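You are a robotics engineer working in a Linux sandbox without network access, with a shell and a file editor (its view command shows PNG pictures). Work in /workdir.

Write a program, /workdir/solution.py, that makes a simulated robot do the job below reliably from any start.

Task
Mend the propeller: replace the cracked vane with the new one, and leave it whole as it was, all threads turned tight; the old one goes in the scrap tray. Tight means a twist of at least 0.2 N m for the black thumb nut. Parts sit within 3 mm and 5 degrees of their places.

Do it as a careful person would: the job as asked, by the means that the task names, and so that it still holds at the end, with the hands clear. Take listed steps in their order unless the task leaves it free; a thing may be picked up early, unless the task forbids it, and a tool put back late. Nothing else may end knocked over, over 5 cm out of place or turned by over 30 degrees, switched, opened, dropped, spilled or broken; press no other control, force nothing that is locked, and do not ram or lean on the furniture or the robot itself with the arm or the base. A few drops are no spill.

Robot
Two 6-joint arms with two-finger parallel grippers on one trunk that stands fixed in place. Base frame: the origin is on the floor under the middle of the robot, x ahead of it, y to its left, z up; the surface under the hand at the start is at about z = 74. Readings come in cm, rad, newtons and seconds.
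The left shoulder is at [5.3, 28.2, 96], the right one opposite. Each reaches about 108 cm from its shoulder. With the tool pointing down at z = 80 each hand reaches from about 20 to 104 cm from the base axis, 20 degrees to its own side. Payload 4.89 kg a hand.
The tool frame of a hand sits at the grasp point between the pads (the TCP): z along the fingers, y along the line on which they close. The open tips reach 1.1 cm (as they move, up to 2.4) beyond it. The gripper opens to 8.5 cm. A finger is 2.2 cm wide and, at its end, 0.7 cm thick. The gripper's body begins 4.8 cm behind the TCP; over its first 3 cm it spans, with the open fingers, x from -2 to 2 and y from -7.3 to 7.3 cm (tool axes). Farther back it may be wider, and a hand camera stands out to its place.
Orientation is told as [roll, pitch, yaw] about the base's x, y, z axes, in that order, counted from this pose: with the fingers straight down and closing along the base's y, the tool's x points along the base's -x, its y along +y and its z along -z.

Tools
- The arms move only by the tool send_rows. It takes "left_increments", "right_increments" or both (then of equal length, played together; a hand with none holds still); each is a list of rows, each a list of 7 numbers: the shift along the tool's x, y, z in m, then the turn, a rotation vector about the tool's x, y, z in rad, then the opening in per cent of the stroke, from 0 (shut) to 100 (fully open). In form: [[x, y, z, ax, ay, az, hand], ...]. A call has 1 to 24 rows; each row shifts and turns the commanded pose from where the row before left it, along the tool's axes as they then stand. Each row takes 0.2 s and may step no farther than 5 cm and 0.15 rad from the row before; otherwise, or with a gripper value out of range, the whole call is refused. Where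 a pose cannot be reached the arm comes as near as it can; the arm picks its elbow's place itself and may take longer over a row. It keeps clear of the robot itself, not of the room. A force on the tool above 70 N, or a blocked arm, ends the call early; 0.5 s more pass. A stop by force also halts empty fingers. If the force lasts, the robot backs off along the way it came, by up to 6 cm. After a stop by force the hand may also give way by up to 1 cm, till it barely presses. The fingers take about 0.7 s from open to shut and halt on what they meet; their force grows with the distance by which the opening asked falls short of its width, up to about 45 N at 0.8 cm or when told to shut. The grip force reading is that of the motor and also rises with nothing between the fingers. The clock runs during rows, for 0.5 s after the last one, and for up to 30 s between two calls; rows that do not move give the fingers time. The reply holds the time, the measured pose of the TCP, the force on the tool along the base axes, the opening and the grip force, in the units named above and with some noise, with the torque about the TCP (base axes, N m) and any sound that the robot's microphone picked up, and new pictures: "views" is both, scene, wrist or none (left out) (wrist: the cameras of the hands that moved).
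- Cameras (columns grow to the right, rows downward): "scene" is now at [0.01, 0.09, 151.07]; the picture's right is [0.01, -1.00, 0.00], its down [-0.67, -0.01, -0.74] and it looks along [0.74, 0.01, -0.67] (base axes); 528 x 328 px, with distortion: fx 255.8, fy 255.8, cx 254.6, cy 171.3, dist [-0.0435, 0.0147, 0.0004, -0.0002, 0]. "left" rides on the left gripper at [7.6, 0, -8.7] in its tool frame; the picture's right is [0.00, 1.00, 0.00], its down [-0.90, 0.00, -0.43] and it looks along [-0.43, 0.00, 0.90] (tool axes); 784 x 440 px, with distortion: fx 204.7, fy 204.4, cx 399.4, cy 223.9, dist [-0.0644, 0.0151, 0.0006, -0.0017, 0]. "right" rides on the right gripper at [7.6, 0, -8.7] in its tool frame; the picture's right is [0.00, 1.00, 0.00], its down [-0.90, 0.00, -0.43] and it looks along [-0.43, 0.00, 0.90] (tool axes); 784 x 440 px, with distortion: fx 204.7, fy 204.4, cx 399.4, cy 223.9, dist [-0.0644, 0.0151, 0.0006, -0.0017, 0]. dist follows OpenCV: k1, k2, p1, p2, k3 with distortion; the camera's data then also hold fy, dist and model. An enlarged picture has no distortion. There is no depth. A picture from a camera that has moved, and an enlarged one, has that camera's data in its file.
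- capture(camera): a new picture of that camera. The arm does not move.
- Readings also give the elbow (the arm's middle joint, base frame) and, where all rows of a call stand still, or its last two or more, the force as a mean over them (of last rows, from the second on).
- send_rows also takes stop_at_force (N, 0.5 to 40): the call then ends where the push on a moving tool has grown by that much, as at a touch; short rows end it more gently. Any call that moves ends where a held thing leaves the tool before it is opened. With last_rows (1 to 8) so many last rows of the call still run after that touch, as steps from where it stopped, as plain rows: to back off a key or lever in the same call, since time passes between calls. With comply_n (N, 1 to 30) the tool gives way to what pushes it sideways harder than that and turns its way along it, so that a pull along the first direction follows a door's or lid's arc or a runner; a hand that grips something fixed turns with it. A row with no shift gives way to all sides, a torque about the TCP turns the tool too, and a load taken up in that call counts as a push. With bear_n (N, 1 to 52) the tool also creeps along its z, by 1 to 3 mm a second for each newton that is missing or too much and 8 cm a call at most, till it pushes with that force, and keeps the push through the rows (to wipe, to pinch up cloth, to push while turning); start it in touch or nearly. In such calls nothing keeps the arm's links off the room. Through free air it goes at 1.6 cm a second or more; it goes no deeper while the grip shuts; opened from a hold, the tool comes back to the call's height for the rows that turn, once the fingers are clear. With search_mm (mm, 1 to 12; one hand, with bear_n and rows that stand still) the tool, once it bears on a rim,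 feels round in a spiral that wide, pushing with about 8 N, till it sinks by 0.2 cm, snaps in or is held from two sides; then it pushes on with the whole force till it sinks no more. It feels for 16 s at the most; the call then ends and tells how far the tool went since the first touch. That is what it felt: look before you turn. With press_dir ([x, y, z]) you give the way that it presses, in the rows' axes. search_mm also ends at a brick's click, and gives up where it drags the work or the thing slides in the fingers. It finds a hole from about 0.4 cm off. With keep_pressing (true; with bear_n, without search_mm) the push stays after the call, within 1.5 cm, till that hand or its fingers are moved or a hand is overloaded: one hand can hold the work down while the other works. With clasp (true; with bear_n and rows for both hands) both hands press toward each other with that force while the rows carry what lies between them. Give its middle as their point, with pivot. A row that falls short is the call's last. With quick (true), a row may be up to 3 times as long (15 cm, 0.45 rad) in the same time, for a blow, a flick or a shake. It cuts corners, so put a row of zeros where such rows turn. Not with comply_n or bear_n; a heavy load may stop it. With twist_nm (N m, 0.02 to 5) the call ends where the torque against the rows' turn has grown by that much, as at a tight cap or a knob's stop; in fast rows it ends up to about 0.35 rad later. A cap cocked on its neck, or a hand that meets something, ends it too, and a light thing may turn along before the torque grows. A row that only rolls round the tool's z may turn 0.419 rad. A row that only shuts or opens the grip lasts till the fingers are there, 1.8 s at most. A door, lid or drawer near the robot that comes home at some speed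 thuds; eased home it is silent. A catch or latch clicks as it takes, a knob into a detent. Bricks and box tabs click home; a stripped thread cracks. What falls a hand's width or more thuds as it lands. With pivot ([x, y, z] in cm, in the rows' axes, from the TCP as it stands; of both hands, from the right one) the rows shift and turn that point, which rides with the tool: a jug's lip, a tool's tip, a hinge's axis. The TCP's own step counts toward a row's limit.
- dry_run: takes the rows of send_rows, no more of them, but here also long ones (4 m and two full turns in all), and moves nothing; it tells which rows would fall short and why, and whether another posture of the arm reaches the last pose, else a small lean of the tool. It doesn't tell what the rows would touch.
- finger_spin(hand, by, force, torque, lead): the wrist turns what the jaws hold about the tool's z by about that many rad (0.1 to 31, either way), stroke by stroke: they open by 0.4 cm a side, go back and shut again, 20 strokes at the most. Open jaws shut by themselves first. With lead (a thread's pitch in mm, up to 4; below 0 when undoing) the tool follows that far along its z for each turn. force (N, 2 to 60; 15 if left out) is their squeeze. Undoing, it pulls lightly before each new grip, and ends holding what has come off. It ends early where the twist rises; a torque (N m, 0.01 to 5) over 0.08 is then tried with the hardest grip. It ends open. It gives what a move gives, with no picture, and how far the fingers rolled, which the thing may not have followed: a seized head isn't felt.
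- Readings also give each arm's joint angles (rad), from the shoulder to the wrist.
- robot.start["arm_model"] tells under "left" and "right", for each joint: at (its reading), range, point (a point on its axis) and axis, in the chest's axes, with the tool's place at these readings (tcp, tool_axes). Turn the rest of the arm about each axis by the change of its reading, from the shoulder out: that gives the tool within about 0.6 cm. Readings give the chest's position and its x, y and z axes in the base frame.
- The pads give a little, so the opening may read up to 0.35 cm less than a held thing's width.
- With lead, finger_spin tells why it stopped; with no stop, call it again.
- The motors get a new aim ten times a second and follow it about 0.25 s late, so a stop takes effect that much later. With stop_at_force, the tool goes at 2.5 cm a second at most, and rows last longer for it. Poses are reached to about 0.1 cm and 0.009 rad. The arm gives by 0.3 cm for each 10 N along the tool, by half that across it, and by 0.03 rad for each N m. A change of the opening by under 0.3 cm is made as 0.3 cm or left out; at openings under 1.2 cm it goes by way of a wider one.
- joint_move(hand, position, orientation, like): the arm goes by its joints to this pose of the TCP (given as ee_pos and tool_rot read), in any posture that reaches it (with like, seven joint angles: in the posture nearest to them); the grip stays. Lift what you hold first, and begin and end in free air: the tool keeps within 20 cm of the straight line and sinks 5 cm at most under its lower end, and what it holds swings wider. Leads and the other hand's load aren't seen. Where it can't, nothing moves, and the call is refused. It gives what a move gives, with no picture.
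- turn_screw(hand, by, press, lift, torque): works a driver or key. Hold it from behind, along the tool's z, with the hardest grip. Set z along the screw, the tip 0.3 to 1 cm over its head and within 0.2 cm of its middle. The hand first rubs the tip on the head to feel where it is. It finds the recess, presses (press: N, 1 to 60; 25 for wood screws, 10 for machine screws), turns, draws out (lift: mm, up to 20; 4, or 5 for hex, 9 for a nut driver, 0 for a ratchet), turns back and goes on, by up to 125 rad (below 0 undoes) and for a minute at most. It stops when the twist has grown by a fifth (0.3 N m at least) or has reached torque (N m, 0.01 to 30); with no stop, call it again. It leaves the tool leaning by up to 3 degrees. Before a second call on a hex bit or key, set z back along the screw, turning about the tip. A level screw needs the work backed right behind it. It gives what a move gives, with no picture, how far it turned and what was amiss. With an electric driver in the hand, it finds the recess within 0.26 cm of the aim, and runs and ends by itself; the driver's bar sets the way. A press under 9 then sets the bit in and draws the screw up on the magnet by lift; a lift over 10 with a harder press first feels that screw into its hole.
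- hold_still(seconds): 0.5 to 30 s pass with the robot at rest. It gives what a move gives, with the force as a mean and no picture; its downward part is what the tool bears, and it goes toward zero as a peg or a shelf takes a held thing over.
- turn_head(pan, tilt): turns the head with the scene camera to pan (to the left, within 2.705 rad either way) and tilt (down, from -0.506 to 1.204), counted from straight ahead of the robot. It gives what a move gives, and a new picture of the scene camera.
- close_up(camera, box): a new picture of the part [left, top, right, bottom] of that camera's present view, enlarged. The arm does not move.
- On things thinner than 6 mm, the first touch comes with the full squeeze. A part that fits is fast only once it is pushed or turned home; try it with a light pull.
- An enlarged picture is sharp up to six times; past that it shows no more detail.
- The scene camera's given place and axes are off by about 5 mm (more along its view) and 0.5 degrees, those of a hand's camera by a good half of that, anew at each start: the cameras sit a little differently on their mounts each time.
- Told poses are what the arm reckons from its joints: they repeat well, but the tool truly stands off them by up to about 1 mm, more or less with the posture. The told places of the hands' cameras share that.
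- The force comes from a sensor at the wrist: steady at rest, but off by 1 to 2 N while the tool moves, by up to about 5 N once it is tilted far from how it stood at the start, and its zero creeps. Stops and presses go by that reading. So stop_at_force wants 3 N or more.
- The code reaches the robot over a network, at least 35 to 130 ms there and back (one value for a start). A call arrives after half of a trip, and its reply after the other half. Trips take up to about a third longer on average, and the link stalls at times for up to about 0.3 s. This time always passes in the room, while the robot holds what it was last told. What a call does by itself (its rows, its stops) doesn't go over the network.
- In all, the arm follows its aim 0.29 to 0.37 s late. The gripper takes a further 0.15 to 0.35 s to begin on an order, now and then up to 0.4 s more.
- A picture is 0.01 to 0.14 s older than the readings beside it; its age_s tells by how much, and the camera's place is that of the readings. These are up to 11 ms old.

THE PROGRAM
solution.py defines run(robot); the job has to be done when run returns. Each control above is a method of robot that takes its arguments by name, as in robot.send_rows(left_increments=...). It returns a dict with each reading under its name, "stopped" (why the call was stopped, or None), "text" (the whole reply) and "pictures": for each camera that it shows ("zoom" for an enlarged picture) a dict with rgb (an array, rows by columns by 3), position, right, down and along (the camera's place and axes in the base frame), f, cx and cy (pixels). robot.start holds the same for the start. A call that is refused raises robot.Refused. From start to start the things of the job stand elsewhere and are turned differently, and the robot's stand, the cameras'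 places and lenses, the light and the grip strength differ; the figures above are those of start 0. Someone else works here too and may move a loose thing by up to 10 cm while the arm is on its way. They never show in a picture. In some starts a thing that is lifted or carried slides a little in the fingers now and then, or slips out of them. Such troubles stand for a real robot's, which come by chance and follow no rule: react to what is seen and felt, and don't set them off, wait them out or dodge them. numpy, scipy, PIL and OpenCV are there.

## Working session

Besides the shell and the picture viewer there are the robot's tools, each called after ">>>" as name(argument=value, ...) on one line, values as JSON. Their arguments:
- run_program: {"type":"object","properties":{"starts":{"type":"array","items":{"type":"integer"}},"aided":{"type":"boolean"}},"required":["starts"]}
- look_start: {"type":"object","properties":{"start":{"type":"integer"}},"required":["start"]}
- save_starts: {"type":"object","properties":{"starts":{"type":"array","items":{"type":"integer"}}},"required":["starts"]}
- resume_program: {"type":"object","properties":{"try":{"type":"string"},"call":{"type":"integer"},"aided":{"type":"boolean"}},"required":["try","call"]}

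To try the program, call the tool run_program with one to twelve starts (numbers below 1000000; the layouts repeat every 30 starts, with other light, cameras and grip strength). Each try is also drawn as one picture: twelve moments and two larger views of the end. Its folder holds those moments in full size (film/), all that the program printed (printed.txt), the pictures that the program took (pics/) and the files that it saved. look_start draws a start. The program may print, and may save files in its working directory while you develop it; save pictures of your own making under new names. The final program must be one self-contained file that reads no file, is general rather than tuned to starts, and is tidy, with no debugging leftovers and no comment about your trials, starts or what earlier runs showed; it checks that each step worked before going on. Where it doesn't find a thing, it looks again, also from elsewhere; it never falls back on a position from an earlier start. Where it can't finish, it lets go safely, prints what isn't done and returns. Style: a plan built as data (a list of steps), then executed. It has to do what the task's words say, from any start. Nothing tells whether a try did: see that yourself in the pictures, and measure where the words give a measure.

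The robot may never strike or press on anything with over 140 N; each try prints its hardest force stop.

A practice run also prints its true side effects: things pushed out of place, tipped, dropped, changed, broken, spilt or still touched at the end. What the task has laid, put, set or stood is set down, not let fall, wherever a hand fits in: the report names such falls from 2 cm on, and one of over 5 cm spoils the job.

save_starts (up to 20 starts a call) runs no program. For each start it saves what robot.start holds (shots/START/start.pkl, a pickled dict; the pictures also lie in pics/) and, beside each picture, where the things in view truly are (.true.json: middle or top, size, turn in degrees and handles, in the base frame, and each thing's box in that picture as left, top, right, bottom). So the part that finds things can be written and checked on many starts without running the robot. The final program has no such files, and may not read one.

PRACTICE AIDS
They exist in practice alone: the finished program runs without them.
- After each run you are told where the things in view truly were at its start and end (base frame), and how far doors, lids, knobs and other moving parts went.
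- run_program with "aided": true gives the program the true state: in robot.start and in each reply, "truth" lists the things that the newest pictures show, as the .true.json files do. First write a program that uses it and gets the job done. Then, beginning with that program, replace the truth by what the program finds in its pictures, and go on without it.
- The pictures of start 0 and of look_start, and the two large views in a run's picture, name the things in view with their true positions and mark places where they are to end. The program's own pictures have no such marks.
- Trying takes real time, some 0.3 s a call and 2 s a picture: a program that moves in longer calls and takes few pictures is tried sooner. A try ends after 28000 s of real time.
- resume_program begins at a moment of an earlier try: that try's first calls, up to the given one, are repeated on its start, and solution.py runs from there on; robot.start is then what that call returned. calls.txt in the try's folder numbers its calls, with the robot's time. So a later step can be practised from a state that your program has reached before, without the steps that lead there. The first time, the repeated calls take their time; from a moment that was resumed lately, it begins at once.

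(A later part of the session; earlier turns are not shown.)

>>> run_program(starts=[11,12,14,16,19,21], aided=true)

```text
start 11: the program ran to its end; ended at 902 s after 405 calls; force stops 0; side effects: none; picture: runs/026_start11/film.png
truly, at the start (base frame, cm): propeller hub middle [78.5, 5.7, 76.3], turned -47.0 degrees; vane middle [84.5, -0.8, 75.5], turned -47.0 degrees; vane middle [87.1, 7.6, 75.5], turned 12.0 degrees; vane middle [81.2, 14.1, 75.5], turned 73.0 degrees; vane middle [72.6, 12.2, 75.5], turned 132.0 degrees; vane middle [69.9, 3.8, 75.5], turned -167.0 degrees; vane middle [81.3, -40.5, 75.4], turned 0.0 degrees; clamp plate middle [78.5, 5.7, 77.2], turned -47.0 degrees; black thumb nut middle [82.2, 4.6, 78.0], turned -47.0 degrees; black thumb nut middle [77.7, 9.4, 78.0], turned -47.0 degrees; black thumb nut middle [75.7, 3.1, 78.0], turned -47.0 degrees; cracked vane middle [75.9, -2.7, 75.5], turned -107.0 degrees; scrap tray top [83.8, 33.9, 74.4], turned -92.0 degrees; scrap tray middle [83.8, 33.9, 75.7], turned -92.0 degrees
truly, at the end (base frame, cm): propeller hub middle [76.4, 2.4, 76.3], turned -61.0 degrees; vane middle [80.7, -5.2, 75.4], turned -61.0 degrees; vane middle [85.3, 2.5, 75.4], turned 1.0 degrees; vane middle [81.0, 10.0, 75.4], turned 59.0 degrees; vane middle [72.0, 10.2, 75.4], turned 120.0 degrees; vane middle [67.5, 2.5, 75.4], turned -180.0 degrees; vane middle [81.3, -40.5, 75.4], turned 0.0 degrees; clamp plate middle [76.4, 2.5, 77.3], turned -61.0 degrees; black thumb nut middle [72.1, -16.1, 75.1], turned 103.0 degrees; black thumb nut middle [67.5, 25.5, 75.1], turned 128.0 degrees; black thumb nut middle [78.3, 5.2, 78.2], turned 142.0 degrees; cracked vane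 middle [71.9, -5.1, 75.4], turned -121.0 degrees; scrap tray top [83.8, 33.9, 74.4], turned -92.0 degrees; scrap tray middle [83.8, 33.9, 75.7], turned -92.0 degrees
INJECT thumb nut r=6.5
take off nut 1: the thumb nut slipped out of the fingers
INJECT thumb nut r=7.8
take off nut 2: the thumb nut slipped out of the fingers
INJECT thumb nut r=0.8
take off nut 3: the thumb nut slipped out of the fingers
take off nut 3: the thumb nut cannot be gripped where it lies
take off nut 3: the thumb nut cannot be gripped where it lies
take off nut 3: the thumb nut cannot be gripped where it lies
take off nut 3: the thumb nut cannot be gripped where it lies
take off nut 3: the thumb nut cannot be gripped where it lies
take off nut 3: the thumb nut cannot be gripped where it lies
take off nut 3: the thumb nut cannot be gripped where it lies
Not done: take off nut 3; release the propeller; take off the clamp plate; put the cracked vane in the scrap tray; fit the new vane; put the clamp plate back; p

start 12: the program ran to its end; ended at 1133 s after 524 calls; force stops 0; side effects: none; picture: runs/026_start12/film.png
truly, at the start (base frame, cm): propeller hub middle [84.2, 5.2, 76.3], turned -59.0 degrees; vane middle [88.8, -2.4, 75.5], turned -59.0 degrees; vane middle [93.0, 5.3, 75.5], turned 1.0 degrees; vane middle [88.5, 12.9, 75.5], turned 61.0 degrees; vane middle [79.7, 12.7, 75.5], turned 121.0 degrees; vane middle [75.4, 5.1, 75.5], turned -179.0 degrees; vane middle [86.3, -35.5, 75.4], turned 0.0 degrees; clamp plate middle [84.2, 5.2, 77.2], turned -59.0 degrees; black thumb nut middle [87.6, 3.3, 78.0], turned -59.0 degrees; black thumb nut middle [84.2, 9.0, 78.0], turned -59.0 degrees; black thumb nut middle [81.0, 3.2, 78.0], turned -59.0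 degrees; cracked vane middle [80.0, -2.5, 75.5], turned -119.0 degrees; scrap tray top [83.2, 38.7, 74.4], turned -90.0 degrees; scrap tray middle [83.2, 38.7, 75.7], turned -90.0 degrees
truly, at the end (base frame, cm): propeller hub middle [83.7, 1.3, 76.3], turned -48.0 degrees; vane middle [89.6, -5.2, 75.4], turned -48.0 degrees; vane middle [92.3, 3.2, 75.4], turned 13.0 degrees; vane middle [86.5, 9.8, 75.4], turned 71.0 degrees; vane middle [77.8, 8.0, 75.4], turned 132.0 degrees; vane middle [74.9, -0.4, 75.4], turned -169.0 degrees; vane middle [86.3, -35.5, 75.4], turned 0.0 degrees; clamp plate middle [83.6, 1.3, 77.3], turned -49.0 degrees; black thumb nut middle [91.8, 24.7, 75.1], turned 132.0 degrees; black thumb nut middle [76.1, 25.9, 75.1], turned 128.0 degrees; black thumb nut middle [80.3, 13.5, 75.1], turned 180.0 degrees; cracked vane middle [80.7, -7.0, 75.4], turned -110.0 degrees; scrap tray top [83.2, 38.7, 74.4], turned -90.0 degrees; scrap tray middle [83.2, 38.7, 75.7], turned -90.0 degrees
INJECT thumb nut r=6.9
take off nut 1: the thumb nut slipped out of the fingers
INJECT thumb nut r=3.9
take off nut 2: the thumb nut slipped out of the fingers
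INJECT thumb nut r=14.3
take off nut 3: the thumb nut slipped out of the fingers
take off nut 3: the thumb nut cannot be gripped where it lies
take off nut 3: the thumb nut cannot be gripped where it lies
take off nut 3: the thumb nut cannot be gripped where it lies
take off nut 3: the thumb nut cannot be gripped where it lies
take off nut 3: the thumb nut cannot be gripped where it lies
take off nut 3: the thumb nut cannot be gripped where it lies
take off nut 3: the thumb nut cannot be gripped where it lies
Not done: take off nut 3; release the propeller; take off the clamp plate; put the cracked vane in the scrap tray; fit the new vane; put the clamp plate back; p

start 14: the program ran to its end; ended at 847 s after 398 calls; force stops 0; side effects: none; picture: runs/026_start14/film.png
truly, at the start (base frame, cm): propeller hub middle [80.1, 12.6, 76.3], turned -48.0 degrees; vane middle [86.0, 6.1, 75.5], turned -48.0 degrees; vane middle [88.7, 14.5, 75.5], turned 12.0 degrees; vane middle [82.8, 21.0, 75.5], turned 72.0 degrees; vane middle [74.2, 19.1, 75.5], turned 132.0 degrees; vane middle [71.5, 10.7, 75.5], turned -168.0 degrees; vane middle [81.3, -35.5, 75.4], turned 0.0 degrees; clamp plate middle [80.1, 12.6, 77.2], turned -48.0 degrees; black thumb nut middle [83.7, 11.4, 78.0], turned -48.0 degrees; black thumb nut middle [79.3, 16.3, 78.0], turned -48.0 degrees; black thumb nut middle [77.3, 10.0, 78.0], turned -48.0 degrees; cracked vane middle [77.4, 4.2, 75.5], turned -108.0 degrees; scrap tray top [75.9, 39.0, 74.4], turned -106.0 degrees; scrap tray middle [75.9, 39.0, 75.7], turned -106.0 degrees
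truly, at the end (base frame, cm): propeller hub middle [83.8, 14.1, 76.3], turned -52.0 degrees; vane middle [89.2, 7.2, 75.5], turned -52.0 degrees; vane middle [92.6, 15.3, 75.5], turned 7.0 degrees; vane middle [87.2, 22.3, 75.5], turned 68.0 degrees; vane middle [78.5, 21.1, 75.5], turned 128.0 degrees; vane middle [75.1, 13.0, 75.5], turned -172.0 degrees; vane middle [81.3, -35.5, 75.4], turned 0.0 degrees; clamp plate middle [83.8, 14.1, 77.3], turned -52.0 degrees; black thumb nut middle [92.9, 30.8, 75.1], turned 119.0 degrees; black thumb nut middle [72.5, 6.2, 75.1], turned 48.0 degrees; black thumb nut middle [80.8, 11.8, 78.0], turned -53.0 degrees; cracked vane middle [80.5, 6.0, 75.5], turned -112.0 degrees; scrap tray top [75.9, 39.0, 74.4], turned -106.0 degrees; scrap tray middle [75.9, 39.0, 75.7], turned -106.0 degrees
INJECT thumb nut r=5.1
take off nut 1: the thumb nut slipped out of the fingers
INJECT thumb nut r=10.7
take off nut 2: the thumb nut slipped out of the fingers
take off nut 2: the thumb nut cannot be gripped where it lies
take off nut 2: the thumb nut cannot be gripped where it lies
take off nut 2: the thumb nut cannot be gripped where it lies
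take off nut 2: the thumb nut cannot be gripped where it lies
take off nut 2: the thumb nut cannot be gripped where it lies
take off nut 2: the thumb nut cannot be gripped where it lies
take off nut 2: the thumb nut cannot be gripped where it lies
Not done: take off nut 2; take off nut 3; release the propeller; take off the clamp plate; put the cracked vane in the scrap tray; fit the new vane; put the cla

start 16: the program ran to its end; ended at 580 s after 293 calls; force stops 0; side effects: none; picture: runs/026_start16/film.png
truly, at the start (base frame, cm): propeller hub middle [83.8, 4.6, 76.3], turned -33.0 degrees; vane middle [91.2, -0.3, 75.5], turned -33.0 degrees; vane middle [91.7, 8.5, 75.5], turned 27.0 degrees; vane middle [84.3, 13.3, 75.5], turned 87.0 degrees; vane middle [76.4, 9.4, 75.5], turned 147.0 degrees; vane middle [75.9, 0.6, 75.5], turned -153.0 degrees; vane middle [81.3, -30.5, 75.4], turned 0.0 degrees; clamp plate middle [83.8, 4.5, 77.2], turned -33.0 degrees; black thumb nut middle [87.6, 4.3, 78.0], turned -33.0 degrees; black thumb nut middle [82.1, 8.0, 78.0], turned -33.0 degrees; black thumb nut middle [81.7, 1.4, 78.0], turned -33.0 degrees; cracked vane middle [83.3, -4.2, 75.5], turned -93.0 degrees; scrap tray top [78.4, 37.2, 74.4], turned -65.0 degrees
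truly, at the end (base frame, cm): propeller hub middle [85.7, 4.6, 76.3], turned -30.0 degrees; vane middle [93.2, 0.1, 75.5], turned -30.0 degrees; vane middle [93.3, 8.9, 75.5], turned 29.0 degrees; vane middle [85.7, 13.4, 75.5], turned 90.0 degrees; vane middle [78.1, 9.1, 75.5], turned 150.0 degrees; vane middle [78.0, 0.3, 75.5], turned -151.0 degrees; vane middle [81.3, -30.5, 75.4], turned 0.0 degrees; clamp plate middle [85.7, 4.6, 77.3], turned -30.0 degrees; black thumb nut middle [93.5, 25.0, 75.1], turned 148.0 degrees; black thumb nut middle [71.7, 16.8, 75.1], turned -46.0 degrees; black thumb nut middle [83.7, 1.3, 78.0], turned -30.0 degrees; cracked vane middle [85.6, -4.2, 75.5], turned -90.0 degrees; scrap tray top [78.4, 37.2, 74.4], turned -65.0 degrees; scrap tray middle [78.4, 37.2, 75.7], turned -65.0 degrees
INJECT thumb nut r=12.8
take off nut 1: the thumb nut slipped out of the fingers
INJECT thumb nut r=13.4
take off nut 2: the thumb nut slipped out of the fingers
take off nut 2: the thumb nut cannot be gripped where it lies
take off nut 2: the thumb nut cannot be gripped where it lies
take off nut 2: the thumb nut cannot be gripped where it lies
take off nut 2: the thumb nut cannot be gripped where it lies
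take off nut 2: the thumb nut cannot be gripped where it lies
take off nut 2: the thumb nut cannot be gripped where it lies
take off nut 2: the thumb nut cannot be gripped where it lies
Not done: take off nut 2; take off nut 3; release the propeller; take off the clamp plate; put the cracked vane in the scrap tray; fit the new vane; put the cla

start 19: the program ran to its end; ended at 893 s after 388 calls; force stops 0; side effects: none; picture: runs/026_start19/film.png
truly, at the start (base frame, cm): propeller hub middle [77.3, 7.1, 76.3], turned -148.0 degrees; vane middle [69.8, 2.4, 75.5], turned -148.0 degrees; vane middle [77.6, -1.7, 75.5], turned -88.0 degrees; vane middle [85.1, 3.0, 75.5], turned -28.0 degrees; vane middle [84.7, 11.8, 75.5], turned 32.0 degrees; vane middle [76.9, 15.9, 75.5], turned 92.0 degrees; vane middle [81.3, -40.5, 75.4], turned 0.0 degrees; clamp plate middle [77.3, 7.1, 77.2], turned -148.0 degrees; black thumb nut middle [75.5, 3.7, 78.0], turned -148.0 degrees; black thumb nut middle [81.1, 7.2, 78.0], turned -148.0 degrees; black thumb nut middle [75.3, 10.3, 78.0], turned -148.0 degrees; cracked vane middle [69.5, 11.2, 75.5], turned 152.0 degrees; scrap tray top [75.3, 34.9, 74.4], turned -63.0 degrees; scrap tray middle [75.3, 34.9, 75.7], turned -63.0 degrees
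truly, at the end (base frame, cm): propeller hub middle [77.3, 6.9, 76.3], turned -140.0 degrees; vane middle [70.4, 1.4, 75.4], turned -142.0 degrees; vane middle [78.7, -1.8, 75.4], turned -81.0 degrees; vane middle [85.6, 3.8, 75.4], turned -21.0 degrees; vane middle [84.1, 12.6, 75.4], turned 40.0 degrees; vane middle [75.7, 15.6, 75.4], turned 101.0 degrees; vane middle [81.3, -40.5, 75.4], turned 0.0 degrees; clamp plate middle [77.3, 7.0, 77.3], turned -141.0 degrees; black thumb nut middle [77.6, 27.0, 75.1], turned 168.0 degrees; black thumb nut middle [74.5, -13.8, 75.1], turned 82.0 degrees; black thumb nut middle [89.5, 26.0, 75.1], turned 46.0 degrees; cracked vane middle [69.0, 10.1, 75.4], turned 159.0 degrees; scrap tray top [75.3, 35.0, 74.4], turned -63.0 degrees; scrap tray middle [75.3, 35.0, 75.7], turned -63.0 degrees
INJECT thumb nut r=6.1
take off nut 1: the thumb nut slipped out of the fingers
INJECT thumb nut r=8.8
take off nut 2: the thumb nut slipped out of the fingers
INJECT thumb nut r=13.0
take off nut 3: the thumb nut slipped out of the fingers
take off nut 3: the thumb nut cannot be gripped where it lies
take off nut 3: the thumb nut cannot be gripped where it lies
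take off nut 3: the thumb nut cannot be gripped where it lies
take off nut 3: the thumb nut cannot be gripped where it lies
take off nut 3: the thumb nut cannot be gripped where it lies
take off nut 3: the thumb nut cannot be gripped where it lies
take off nut 3: the thumb nut cannot be gripped where it lies
Not done: take off nut 3; release the propeller; take off the clamp plate; put the cracked vane in the scrap tray; fit the new vane; put the clamp plate back; p

start 21: the program ran to its end; ended at 1751 s after 836 calls; force stops 0; side effects: none; picture: runs/026_start21/film.png
truly, at the start (base frame, cm): propeller hub middle [90.5, -19.1, 76.3], turned -104.0 degrees; vane middle [88.4, -27.6, 75.5], turned -104.0 degrees; vane middle [96.9, -25.2, 75.5], turned -44.0 degrees; vane middle [99.0, -16.7, 75.5], turned 16.0 degrees; vane middle [92.7, -10.6, 75.5], turned 76.0 degrees; vane middle [84.2, -13.0, 75.5], turned 136.0 degrees; vane middle [86.3, -40.5, 75.4], turned 0.0 degrees; clamp plate middle [90.5, -19.1, 77.2], turned -104.0 degrees; black thumb nut middle [91.6, -22.7, 78.0], turned -104.0 degrees; black thumb nut middle [86.8, -18.2, 78.0], turned -104.0 degrees; cracked vane middle [82.1, -21.5, 75.5], turned -164.0 degrees; scrap tray top [92.7, 14.0, 74.4], turned 169.0 degrees; scrap tray middle [92.7, 14.0, 75.7], turned 169.0 degrees
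truly, at the end (base frame, cm): propeller hub middle [90.2, -18.7, 76.3], turned -96.0 degrees; vane middle [89.2, -27.6, 75.5], turned -96.0 degrees; vane middle [97.4, -23.9, 75.5], turned -35.0 degrees; vane middle [98.3, -15.2, 75.5], turned 23.0 degrees; vane middle [91.2, -9.8, 75.5], turned 83.0 degrees; vane middle [82.9, -13.6, 75.5], turned 146.0 degrees; vane middle [82.0, -22.2, 75.5], turned -157.0 degrees; clamp plate middle [90.1, -18.8, 77.3], turned -96.0 degrees; black thumb nut middle [95.0, -49.1, 75.1], turned 48.0 degrees; black thumb nut middle [92.4, -15.7, 78.0], turned 66.0 degrees; black thumb nut middle [75.5, -1.0, 75.1], turned 83.0 degrees; cracked vane middle [93.2, 14.3, 75.1], turned -123.0 degrees; scrap tray top [92.7, 14.0, 74.4], turned 169.0 degrees; scrap tray middle [92.7, 14.0, 75.7], turned 169.0 degrees; propeller leaflet middle [123.3, 1.5, 87.3], turned -106.0 degrees
INJECT thumb nut r=9.4
take off nut 1: the thumb nut slipped out of the fingers
take off nut 1: the thumb nut does not come free
take off nut 1: the right arm did not get to [ 95. -13.  80.]
INJECT thumb nut r=3.9
take off nut 2: the thumb nut slipped out of the fingers
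INJECT thumb nut r=3.8
take off nut 3: the thumb nut slipped out of the fingers
INJECT clamp plate r=0.0
take off the clamp plate: the clamp plate slipped out of the fingers
INJECT cracked vane r=38.5
put the cracked vane in the scrap tray: the cracked vane slipped out of the fingers
INJECT new vane r=13.1
fit the new vane: the new vane slipped out of the fingers
INJECT clamp plate r=15.9
put the clamp plate back: the clamp plate slipped out of the fingers
INJECT thumb nut r=3.3
put nut 1 on its stud: the thumb nut slipped out of the fingers
put nut 1 on its stud: the right arm did not get to [ 95. -14.  80.]
put nut 1 on its stud: the right arm did not get to [ 97. -13.  80.]
put nut 2 on its stud: the right arm did not get to [75. -1. 82.]
put nut 2 on its stud: the left arm did not get to [ 78. -11.  85.]
put nut 2 on its stud: the left arm did not get to [ 78. -11.  83.]
put nut 2 on its stud: the left arm did not get to [ 78. -11.  83.]
put nut 2 on its stud: the left arm did not get to [ 78. -11.  83.]
put nut 2 on its stud: the left arm did not get to [ 78. -11.  83.]
put nut 2 on its stud: the left arm did not get to [ 78. -11.  83.]
put nut 2 on its stud: the left arm did not get to [ 78. -11.  83.]
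let go: the left arm did not get to [ 78. -11.  83.]
take the hands clear: the left arm did not get to [ 79. -11.  86.]
Not done: put nut 2 on its stud; run nut 2 down; put nut 3 on its stud; run nut 3 down; bring the propeller back to its place; tighten nut 1; tighten nut 2; tig
```

```bash
cd /workdir; for s in 11 12 14 16 19; do echo "== $s"; grep -E "LOC|GRIP|INJECT|DRAG" runs/026_start$s/log.txt | sed 's/thumb nut //; s/np.float64//' | awk '{k=$3$4$5$6$7$8; if(k!=p2 && k!=p1)print; p2=p1; p1=k}' | head -24 | cut -c1-130; done
```

```text
== 11
  LOC #89 True mid [83.3, 6.1, 78.1] tilt 1 r 4.8 cpu 7 | ([83.3, 6.2, 78.1], 0, 0.12)
  GRIP ([83.24, 6.09, 80.59, 45.0, 0.0, 0.0], 2.44, 0.6)
  LOC #118 True mid [72.1, -16.2, 75.2] tilt 0 r 22.7 cpu 6 | ([72.1, -16.1, 75.1], 0, 0.13)
INJECT r=7.8
  LOC #170 True mid [75.3, 13.5, 75.2] tilt 0 r 8.6 cpu 12 | ([75.3, 13.6, 75.1], 0, 0.08)
  GRIP ([75.31, 13.54, 77.67, 30.0, 0.0, 0.0], 2.44, (0.38))
  LOC #201 True mid [67.4, 25.5, 75.2] tilt 1 r 22.7 cpu 7 | ([67.5, 25.5, 75.1], 0, 0.1)
INJECT r=0.8
  LOC #254 False mid [79.7, 8.8, 78.3] tilt 178 r 3.4 cpu 7 | ([79.7, 8.7, 78.2], 90, 0.17)
  DRAG [-3.3, -0.9, 0.0] 0.0
  LOC #280 True mid [77.0, 7.3, 78.2] tilt 91 r 3.3 cpu 7 | ([77.0, 7.4, 78.2], 90, 0.05)
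  GRIP None
  DRAG [0.7, -2.5, 0.0] 0.0
  LOC #306 True mid [78.3, 5.1, 78.2] tilt 91 r 3.4 cpu 17 | ([78.3, 5.2, 78.2], 90, 0.07)
  GRIP None
== 12
  LOC #89 True mid [90.4, 10.3, 75.2] tilt 90 r 8.0 cpu 11 | ([90.4, 10.3, 75.2], 90, 0.06)
  DRAG [-3.3, -0.9, 0.0] 0.0
  LOC #115 True mid [90.3, 10.4, 75.2] tilt 90 r 11.1 cpu 6 | ([90.4, 10.3, 75.2], 90, 0.08)
  GRIP ([90.86, 10.81, 77.05, -138.3, 0.0, 0.0], 2.44, (0.5))
  LOC #146 True mid [93.8, 25.6, 75.1] tilt 73 r 24.8 cpu 6 | ([93.9, 25.6, 75.1], 73, 0.09)
  GRIP ([94.22, 26.14, 77.17, -128.5, 0.0, 0.0], 2.44, 0.6)
  LOC #176 True mid [91.8, 24.8, 75.2] tilt 0 r 23.0 cpu 7 | ([91.8, 24.7, 75.1], 0, 0.1)
  DRAG [3.2, 0.9, 0.0] 0.0
INJECT r=3.9
  LOC #240 True mid [82.8, 8.5, 78.6] tilt 0 r 3.8 cpu 6 | ([82.9, 8.4, 78.6], 0, 0.09)
  GRIP ([82.85, 8.46, 81.16, 90.0, 0.0, 0.0], 2.44, 0.6)
  LOC #269 True mid [76.0, 26.0, 75.2] tilt 0 r 22.4 cpu 6 | ([76.1, 25.9, 75.1], 0, 0.14)
INJECT r=14.3
  LOC #322 True mid [80.2, 13.5, 75.1] tilt 179 r 9.2 cpu 12 | ([80.3, 13.5, 75.1], 180, 0.09)
  DRAG [-0.7, -2.5, 0.0] 0.0
  LOC #348 True mid [80.2, 13.5, 75.1] tilt 180 r 11.2 cpu 13 | ([80.3, 13.5, 75.1], 180, 0.08)
  GRIP None
  DRAG [0.9, -1.6, 0.0] 0.0
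  LOC #374 True mid [80.2, 13.5, 75.1] tilt 180 r 12.7 cpu 13 | ([80.3, 13.5, 75.1], 180, 0.09)
  GRIP None
  DRAG [-1.3, 1.3, 0.0] 0.0
  LOC #400 True mid [80.2, 13.5, 75.1] tilt 180 r 11.1 cpu 13 | ([80.3, 13.5, 75.1], 180, 0.08)
  GRIP None
  DRAG [0.9, -1.6, 0.0] 0.0
== 14
  LOC #85 True mid [84.5, 12.7, 78.1] tilt 84 r 4.4 cpu 11 | ([84.5, 12.7, 78.1], 85, 0.05)
  GRIP ([85.28, 14.04, 79.82, -119.1, -28.6, 0.0], 2.44, (0.31))
  LOC #115 True mid [92.9, 30.7, 75.2] tilt 0 r 22.1 cpu 7 | ([92.9, 30.8, 75.1], 0, 0.17)
INJECT r=10.7
  LOC #169 True mid [72.5, 6.1, 75.2] tilt 179 r 10.1 cpu 8 | ([72.5, 6.2, 75.1], 180, 0.1)
  DRAG [1.7, 2.9, 0.0] 0.0
  LOC #195 True mid [72.5, 6.1, 75.2] tilt 179 r 12.6 cpu 7 | ([72.5, 6.2, 75.1], 180, 0.11)
  GRIP None
  DRAG [1.8, -1.8, 0.0] 0.0
  LOC #221 True mid [72.5, 6.1, 75.2] tilt 179 r 13.0 cpu 6 | ([72.5, 6.2, 75.1], 180, 0.12)
  GRIP None
  DRAG [-0.5, -1.7, 0.0] 0.0
  LOC #247 True mid [72.5, 6.1, 75.2] tilt 179 r 11.8 cpu 6 | ([72.5, 6.2, 75.1], 180, 0.09)
  GRIP None
  DRAG [1.6, 0.9, 0.0] 0.0
  LOC #273 True mid [72.5, 6.1, 75.2] tilt 180 r 13.2 cpu 6 | ([72.5, 6.2, 75.1], 180, 0.1)
  GRIP None
  DRAG [-0.5, 1.7, 0.0] 0.0
  LOC #299 True mid [72.5, 6.1, 75.2] tilt 180 r 13.7 cpu 8 | ([72.5, 6.2, 75.1], 180, 0.11)
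  GRIP None
== 16
  LOC #86 True mid [90.3, 13.5, 75.2] tilt 0 r 11.0 cpu 12 | ([90.3, 13.4, 75.1], 0, 0.15)
  GRIP ([90.34, 13.48, 77.73, 120.0, 0.0, 0.0], 2.44, 0.6)
  LOC #116 True mid [93.5, 25.1, 75.2] tilt 0 r 22.8 cpu 7 | ([93.5, 25.0, 75.1], 0, 0.11)
INJECT r=13.4
  LOC #168 True mid [71.7, 16.8, 75.1] tilt 180 r 17.3 cpu 7 | ([71.7, 16.8, 75.1], 180, 0.06)
  DRAG [1.8, 0.0, 0.0] 0.0
  LOC #194 True mid [71.7, 16.8, 75.1] tilt 180 r 18.5 cpu 8 | ([71.7, 16.8, 75.1], 180, 0.07)
  GRIP None
  LOC #274 True mid [71.7, 16.8, 75.2] tilt 180 r 18.5 cpu 6 | ([71.7, 16.8, 75.1], 180, 0.08)
== 19
  LOC #87 True mid [91.6, -0.1, 75.1] tilt 72 r 15.9 cpu 9 | ([91.6, 0.0, 75.1], 73, 0.09)
  DRAG [-1.7, 2.9, 0.0] 0.0
  LOC #114 True mid [91.5, 0.0, 75.1] tilt 73 r 18.7 cpu 7 | ([91.5, 0.0, 75.1], 73, 0.05)
  GRIP ([91.74, -1.67, 76.8, -83.6, 34.4, 0.0], 2.44, (0.18))
  LOC #145 True mid [74.5, -13.8, 75.1] tilt 0 r 23.7 cpu 6 | ([74.5, -13.8, 75.1], 0, 0.06)
  DRAG [1.7, -3.2, 0.0] -0.02
INJECT r=8.8
  LOC #208 True mid [81.2, 14.3, 75.2] tilt 0 r 8.3 cpu 10 | ([81.2, 14.4, 75.1], 0, 0.11)
  GRIP ([81.2, 14.35, 77.71, 120.0, 0.0, 0.0], 2.44, (0.14))
  LOC #238 True mid [89.6, 26.0, 75.1] tilt 0 r 22.4 cpu 6 | ([89.5, 26.0, 75.1], 0, 0.09)
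INJECT r=13.0
  LOC #290 True mid [77.6, 26.9, 75.1] tilt 74 r 19.9 cpu 13 | ([77.6, 27.0, 75.1], 73, 0.11)
  LOC #306 False mid [77.6, 26.9, 75.1] tilt 73 r 19.9 cpu 16 | ([77.6, 27.0, 75.1], 73, 0.1)
  LOC #322 True mid [77.6, 26.9, 75.1] tilt 73 r 19.9 cpu 15 | ([77.6, 27.0, 75.1], 73, 0.09)
  GRIP None
```

```bash
cd /workdir; grep -E "LOC|GRIP|INJECT|DRAG|^[a-z]|short|STOP.*block" runs/026_start21/log.txt | grep -v ^done | sed 's/thumb nut //; s/np.float64//' | cut -c1-170 | head -90
```

```text
INJECT r=9.4
take off nut 1: the slipped out of the fingers
  LOC #85 True mid [84.5, -24.7, 75.2] tilt 0 r 8.2 cpu 12 | ([84.6, -24.8, 75.1], 0, 0.15)
  GRIP ([84.54, -24.68, 77.69, 105.0, 0.0, 0.0], 2.44, (0.08))
take off nut 1: the does not come free
  LOC #112 True mid [84.6, -24.7, 75.1] tilt 1 r 8.1 cpu 8 | ([84.7, -24.7, 75.1], 0, 0.1)
  GRIP None
  DRAG [1.7, 2.9, 0.0] 0.0
      #118 right hand out of reach, approached as far as the arm can: row 7 (row 7: joint 3 at its end (1 is at the shoulder); short by 0.5 cm and 0.0 rad)
      #119 right hand out of reach, approached as far as the arm can: row 1 (row 1: joint 3 at its end (1 is at the shoulder); short by 0.5 cm and 0.0 rad)
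take off nut 1: the right arm did not get to [ 95. -13.  80.]
      #122 right hand out of reach, approached as far as the arm can: row 1 (row 1: joint 3 at its end (1 is at the shoulder); short by 1.0 cm and 0.0 rad)
  LOC #138 True mid [84.6, -24.7, 75.2] tilt 0 r 8.2 cpu 7 | ([84.7, -24.7, 75.1], 0, 0.12)
  GRIP ([84.88, -25.66, 77.36, -75.0, 34.4, 0.0], 2.44, (0.06))
  LOC #169 True mid [74.0, -34.0, 75.2] tilt 0 r 22.3 cpu 7 | ([74.1, -34.0, 75.1], 0, 0.08)
INJECT r=3.9
take off nut 2: the slipped out of the fingers
  LOC #223 True mid [87.7, -16.3, 78.6] tilt 0 r 3.8 cpu 6 | ([87.8, -16.3, 78.6], 0, 0.06)
  GRIP ([87.75, -16.28, 81.13, 150.0, 0.0, 0.0], 2.44, 0.6)
  LOC #252 True mid [75.5, -1.0, 75.1] tilt 0 r 22.3 cpu 6 | ([75.5, -1.0, 75.1], 0, 0.07)
INJECT r=3.8
take off nut 3: the slipped out of the fingers
  LOC #306 True mid [92.9, -20.3, 78.6] tilt 0 r 3.8 cpu 13 | ([92.9, -20.4, 78.6], 0, 0.07)
  GRIP ([92.88, -20.33, 81.11, 120.0, 0.0, 0.0], 2.44, 0.6)
  LOC #334 True mid [95.0, -49.1, 75.2] tilt 0 r 32.4 cpu 11 | ([95.0, -49.1, 75.1], 0, 0.09)
INJECT clamp plate r=0.0
take off the clamp plate: the clamp plate slipped out of the fingers
  LOC #364 clamp plate True mid [91.4, -16.9, 76.7] tilt 0 r 0.0 cpu 10 | ([91.4, -16.9, 77.3], 0, 0.64)
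  GRIP ([91.35, -16.89, 79.69, 60.1, 0.1, -0.0], 2.98, (0.26))
  LOC #393 clamp plate True mid [77.0, 11.5, 74.3] tilt 0 r 31.8 cpu 8 | ([77.0, 11.4, 75.0], 0, 0.73)
INJECT cracked vane r=38.5
put the cracked vane in the scrap tray: the cracked vane slipped out of the fingers
  LOC #429 cracked vane True mid [76.0, 15.9, 74.9] tilt 22 r 36.2 cpu 7 | ([76.1, 15.9, 74.9], 23, 0.1)
  GRIP ([78.95, 16.57, 77.73, 24.4, -23.6, 23.8], 1.0, (0.15))
  LOC #460 cracked vane True mid [78.8, 28.5, 74.8] tilt 22 r 47.1 cpu 9 | ([78.9, 28.6, 74.7], 23, 0.15)
INJECT new vane r=13.1
fit the new vane: the new vane slipped out of the fingers
  LOC #514 new vane True mid [83.2, -30.9, 74.8] tilt 23 r 16.1 cpu 17 | ([83.2, -30.9, 74.7], 23, 0.06)
INJECT clamp plate r=15.9
put the clamp plate back: the clamp plate slipped out of the fingers
  LOC #571 clamp plate True mid [83.7, -1.6, 74.3] tilt 0 r 17.0 cpu 8 | ([83.8, -1.7, 75.0], 0, 0.72)
  GRIP ([83.7, -1.61, 77.32, 120.6, 0.1, 0.0], 2.98, 0.6)
  LOC #600 clamp plate True mid [76.5, 10.0, 74.3] tilt 0 r 30.7 cpu 6 | ([76.6, 10.0, 75.0], 0, 0.72)
INJECT r=3.3
put nut 1 on its stud: the slipped out of the fingers
  LOC #645 True mid [85.8, -24.2, 75.1] tilt 73 r 6.5 cpu 13 | ([85.9, -24.2, 75.1], 73, 0.08)
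  GRIP None
  DRAG [2.4, 2.4, 0.0] 0.0
      #651 right hand out of reach, approached as far as the arm can: row 7 (row 7: joint 3 at its end (1 is at the shoulder); short by 0.5 cm and 0.0 rad)
      #652 right hand out of reach, approached as far as the arm can: row 1 (row 1: joint 3 at its end (1 is at the shoulder); short by 0.5 cm and 0.0 rad)
put nut 1 on its stud: the right arm did not get to [ 95. -14.  80.]
      #655 right hand out of reach, approached as far as the arm can: row 1 (row 1: joint 3 at its end (1 is at the shoulder); short by 1.1 cm and 0.0 rad)
  LOC #671 True mid [85.8, -24.2, 75.1] tilt 72 r 6.5 cpu 14 | ([85.9, -24.2, 75.1], 73, 0.09)
  GRIP None
  DRAG [2.4, 2.4, 0.0] 0.0
      #676 right hand out of reach, approached as far as the arm can: row 1 (row 1: joint 3 at its end (1 is at the shoulder); short by 0.7 cm and 0.0 rad)
      #677 right hand out of reach, approached as far as the arm can: row 1 (row 1: joint 3 at its end (1 is at the shoulder); short by 0.6 cm and 0.017 rad)
      #681 right hand out of reach, approached as far as the arm can: row 1 (row 1: joint 3 at its end (1 is at the shoulder); short by 0.4 cm and 0.0 rad)
put nut 1 on its stud: the right arm did not get to [ 97. -13.  80.]
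      #684 right hand out of reach, approached as far as the arm can: row 1 (row 1: joint 3 at its end (1 is at the shoulder); short by 1.1 cm and 0.0 rad)
  LOC #700 True mid [85.8, -24.2, 75.1] tilt 73 r 8.7 cpu 13 | ([85.9, -24.2, 75.1], 73, 0.08)
  GRIP ([85.83, -24.17, 76.95, 147.5, 0.0, 0.0], 2.24, (0.32))
  LOC #731 True mid [75.1, -32.8, 75.1] tilt 73 r 22.4 cpu 13 | ([75.1, -32.9, 75.1], 73, 0.09)
  GRIP ([74.53, -33.78, 77.06, 60.9, -14.3, 0.0], 2.44, (0.46))
  LOC #761 True mid [74.6, -32.7, 75.1] tilt 0 r 22.6 cpu 13 | ([74.7, -32.7, 75.1], 0, 0.09)
  DRAG [-1.5, -1.6, 0.0] -0.0
      #817 right hand out of reach, approached as far as the arm can: row 14 (row 14: the arm would meet the other arm; short by 0.4 cm and 0.052 rad)
put nut 2 on its stud: the right arm did not get to [75. -1. 82.]
      #819 left hand out of reach, approached as far as the arm can: row 1 (row 1: the arm would meet the other arm; short by 0.9 cm and 0.0 rad)
put nut 2 on its stud: the left arm did not get to [ 78. -11.  85.]
      #821 left hand out of reach, approached as far as the arm can: row 1 (row 1: the arm would meet the other arm; short by 0.8 cm and 0.0 rad)
put nut 2 on its stud: the left arm did not get to [ 78. -11.  83.]
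      #823 left hand out of reach, approached as far as the arm can: row 1 (row 1: the arm would meet the other arm; short by 0.8 cm and 0.0 rad)
put nut 2 on its stud: the left arm did not get to [ 78. -11.  83.]
      #825 left hand out of reach, approached as far as the arm can: row 1 (row 1: the arm would meet the other arm; short by 0.8 cm and 0.0 rad)
put nut 2 on its stud: the left arm did not get to [ 78. -11.  83.]
      #827 left hand out of reach, approached as far as the arm can: row 1 (row 1: the arm would meet the other arm; short by 0.9 cm and 0.0 rad)
put nut 2 on its stud: the left arm did not get to [ 78. -11.  83.]
      #829 left hand out of reach, approached as far as the arm can: row 1 (row 1: the arm would meet the other arm; short by 0.9 cm and 0.0 rad)
put nut 2 on its stud: the left arm did not get to [ 78. -11.  83.]
      #831 left hand out of reach, approached as far as the arm can: row 1 (row 1: the arm would meet the other arm; short by 0.9 cm and 0.0 rad)
put nut 2 on its stud: the left arm did not get to [ 78. -11.  83.]
      #833 left hand out of reach, approached as far as the arm can: row 1 (row 1: the arm would meet the other arm; short by 0.9 cm and 0.0 rad)
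let go: the left arm did not get to [ 78. -11.  83.]
      #834 right hand out of reach, approached as far as the arm can: row 4 (row 4: the arm would meet the other arm; short by 0.6 cm and 0.0 rad)
      #835 right hand out of reach, approached as far as the arm can: row 1 (row 1: the arm would meet the other arm; short by 0.6 cm and 0.017 rad)
      #836 left hand out of reach, approached as far as the arm can: row 3 (row 3: the arm would meet the other arm; short by 0.8 cm and 0.0 rad)
take the hands clear: the left arm did not get to [ 79. -11.  86.]
```

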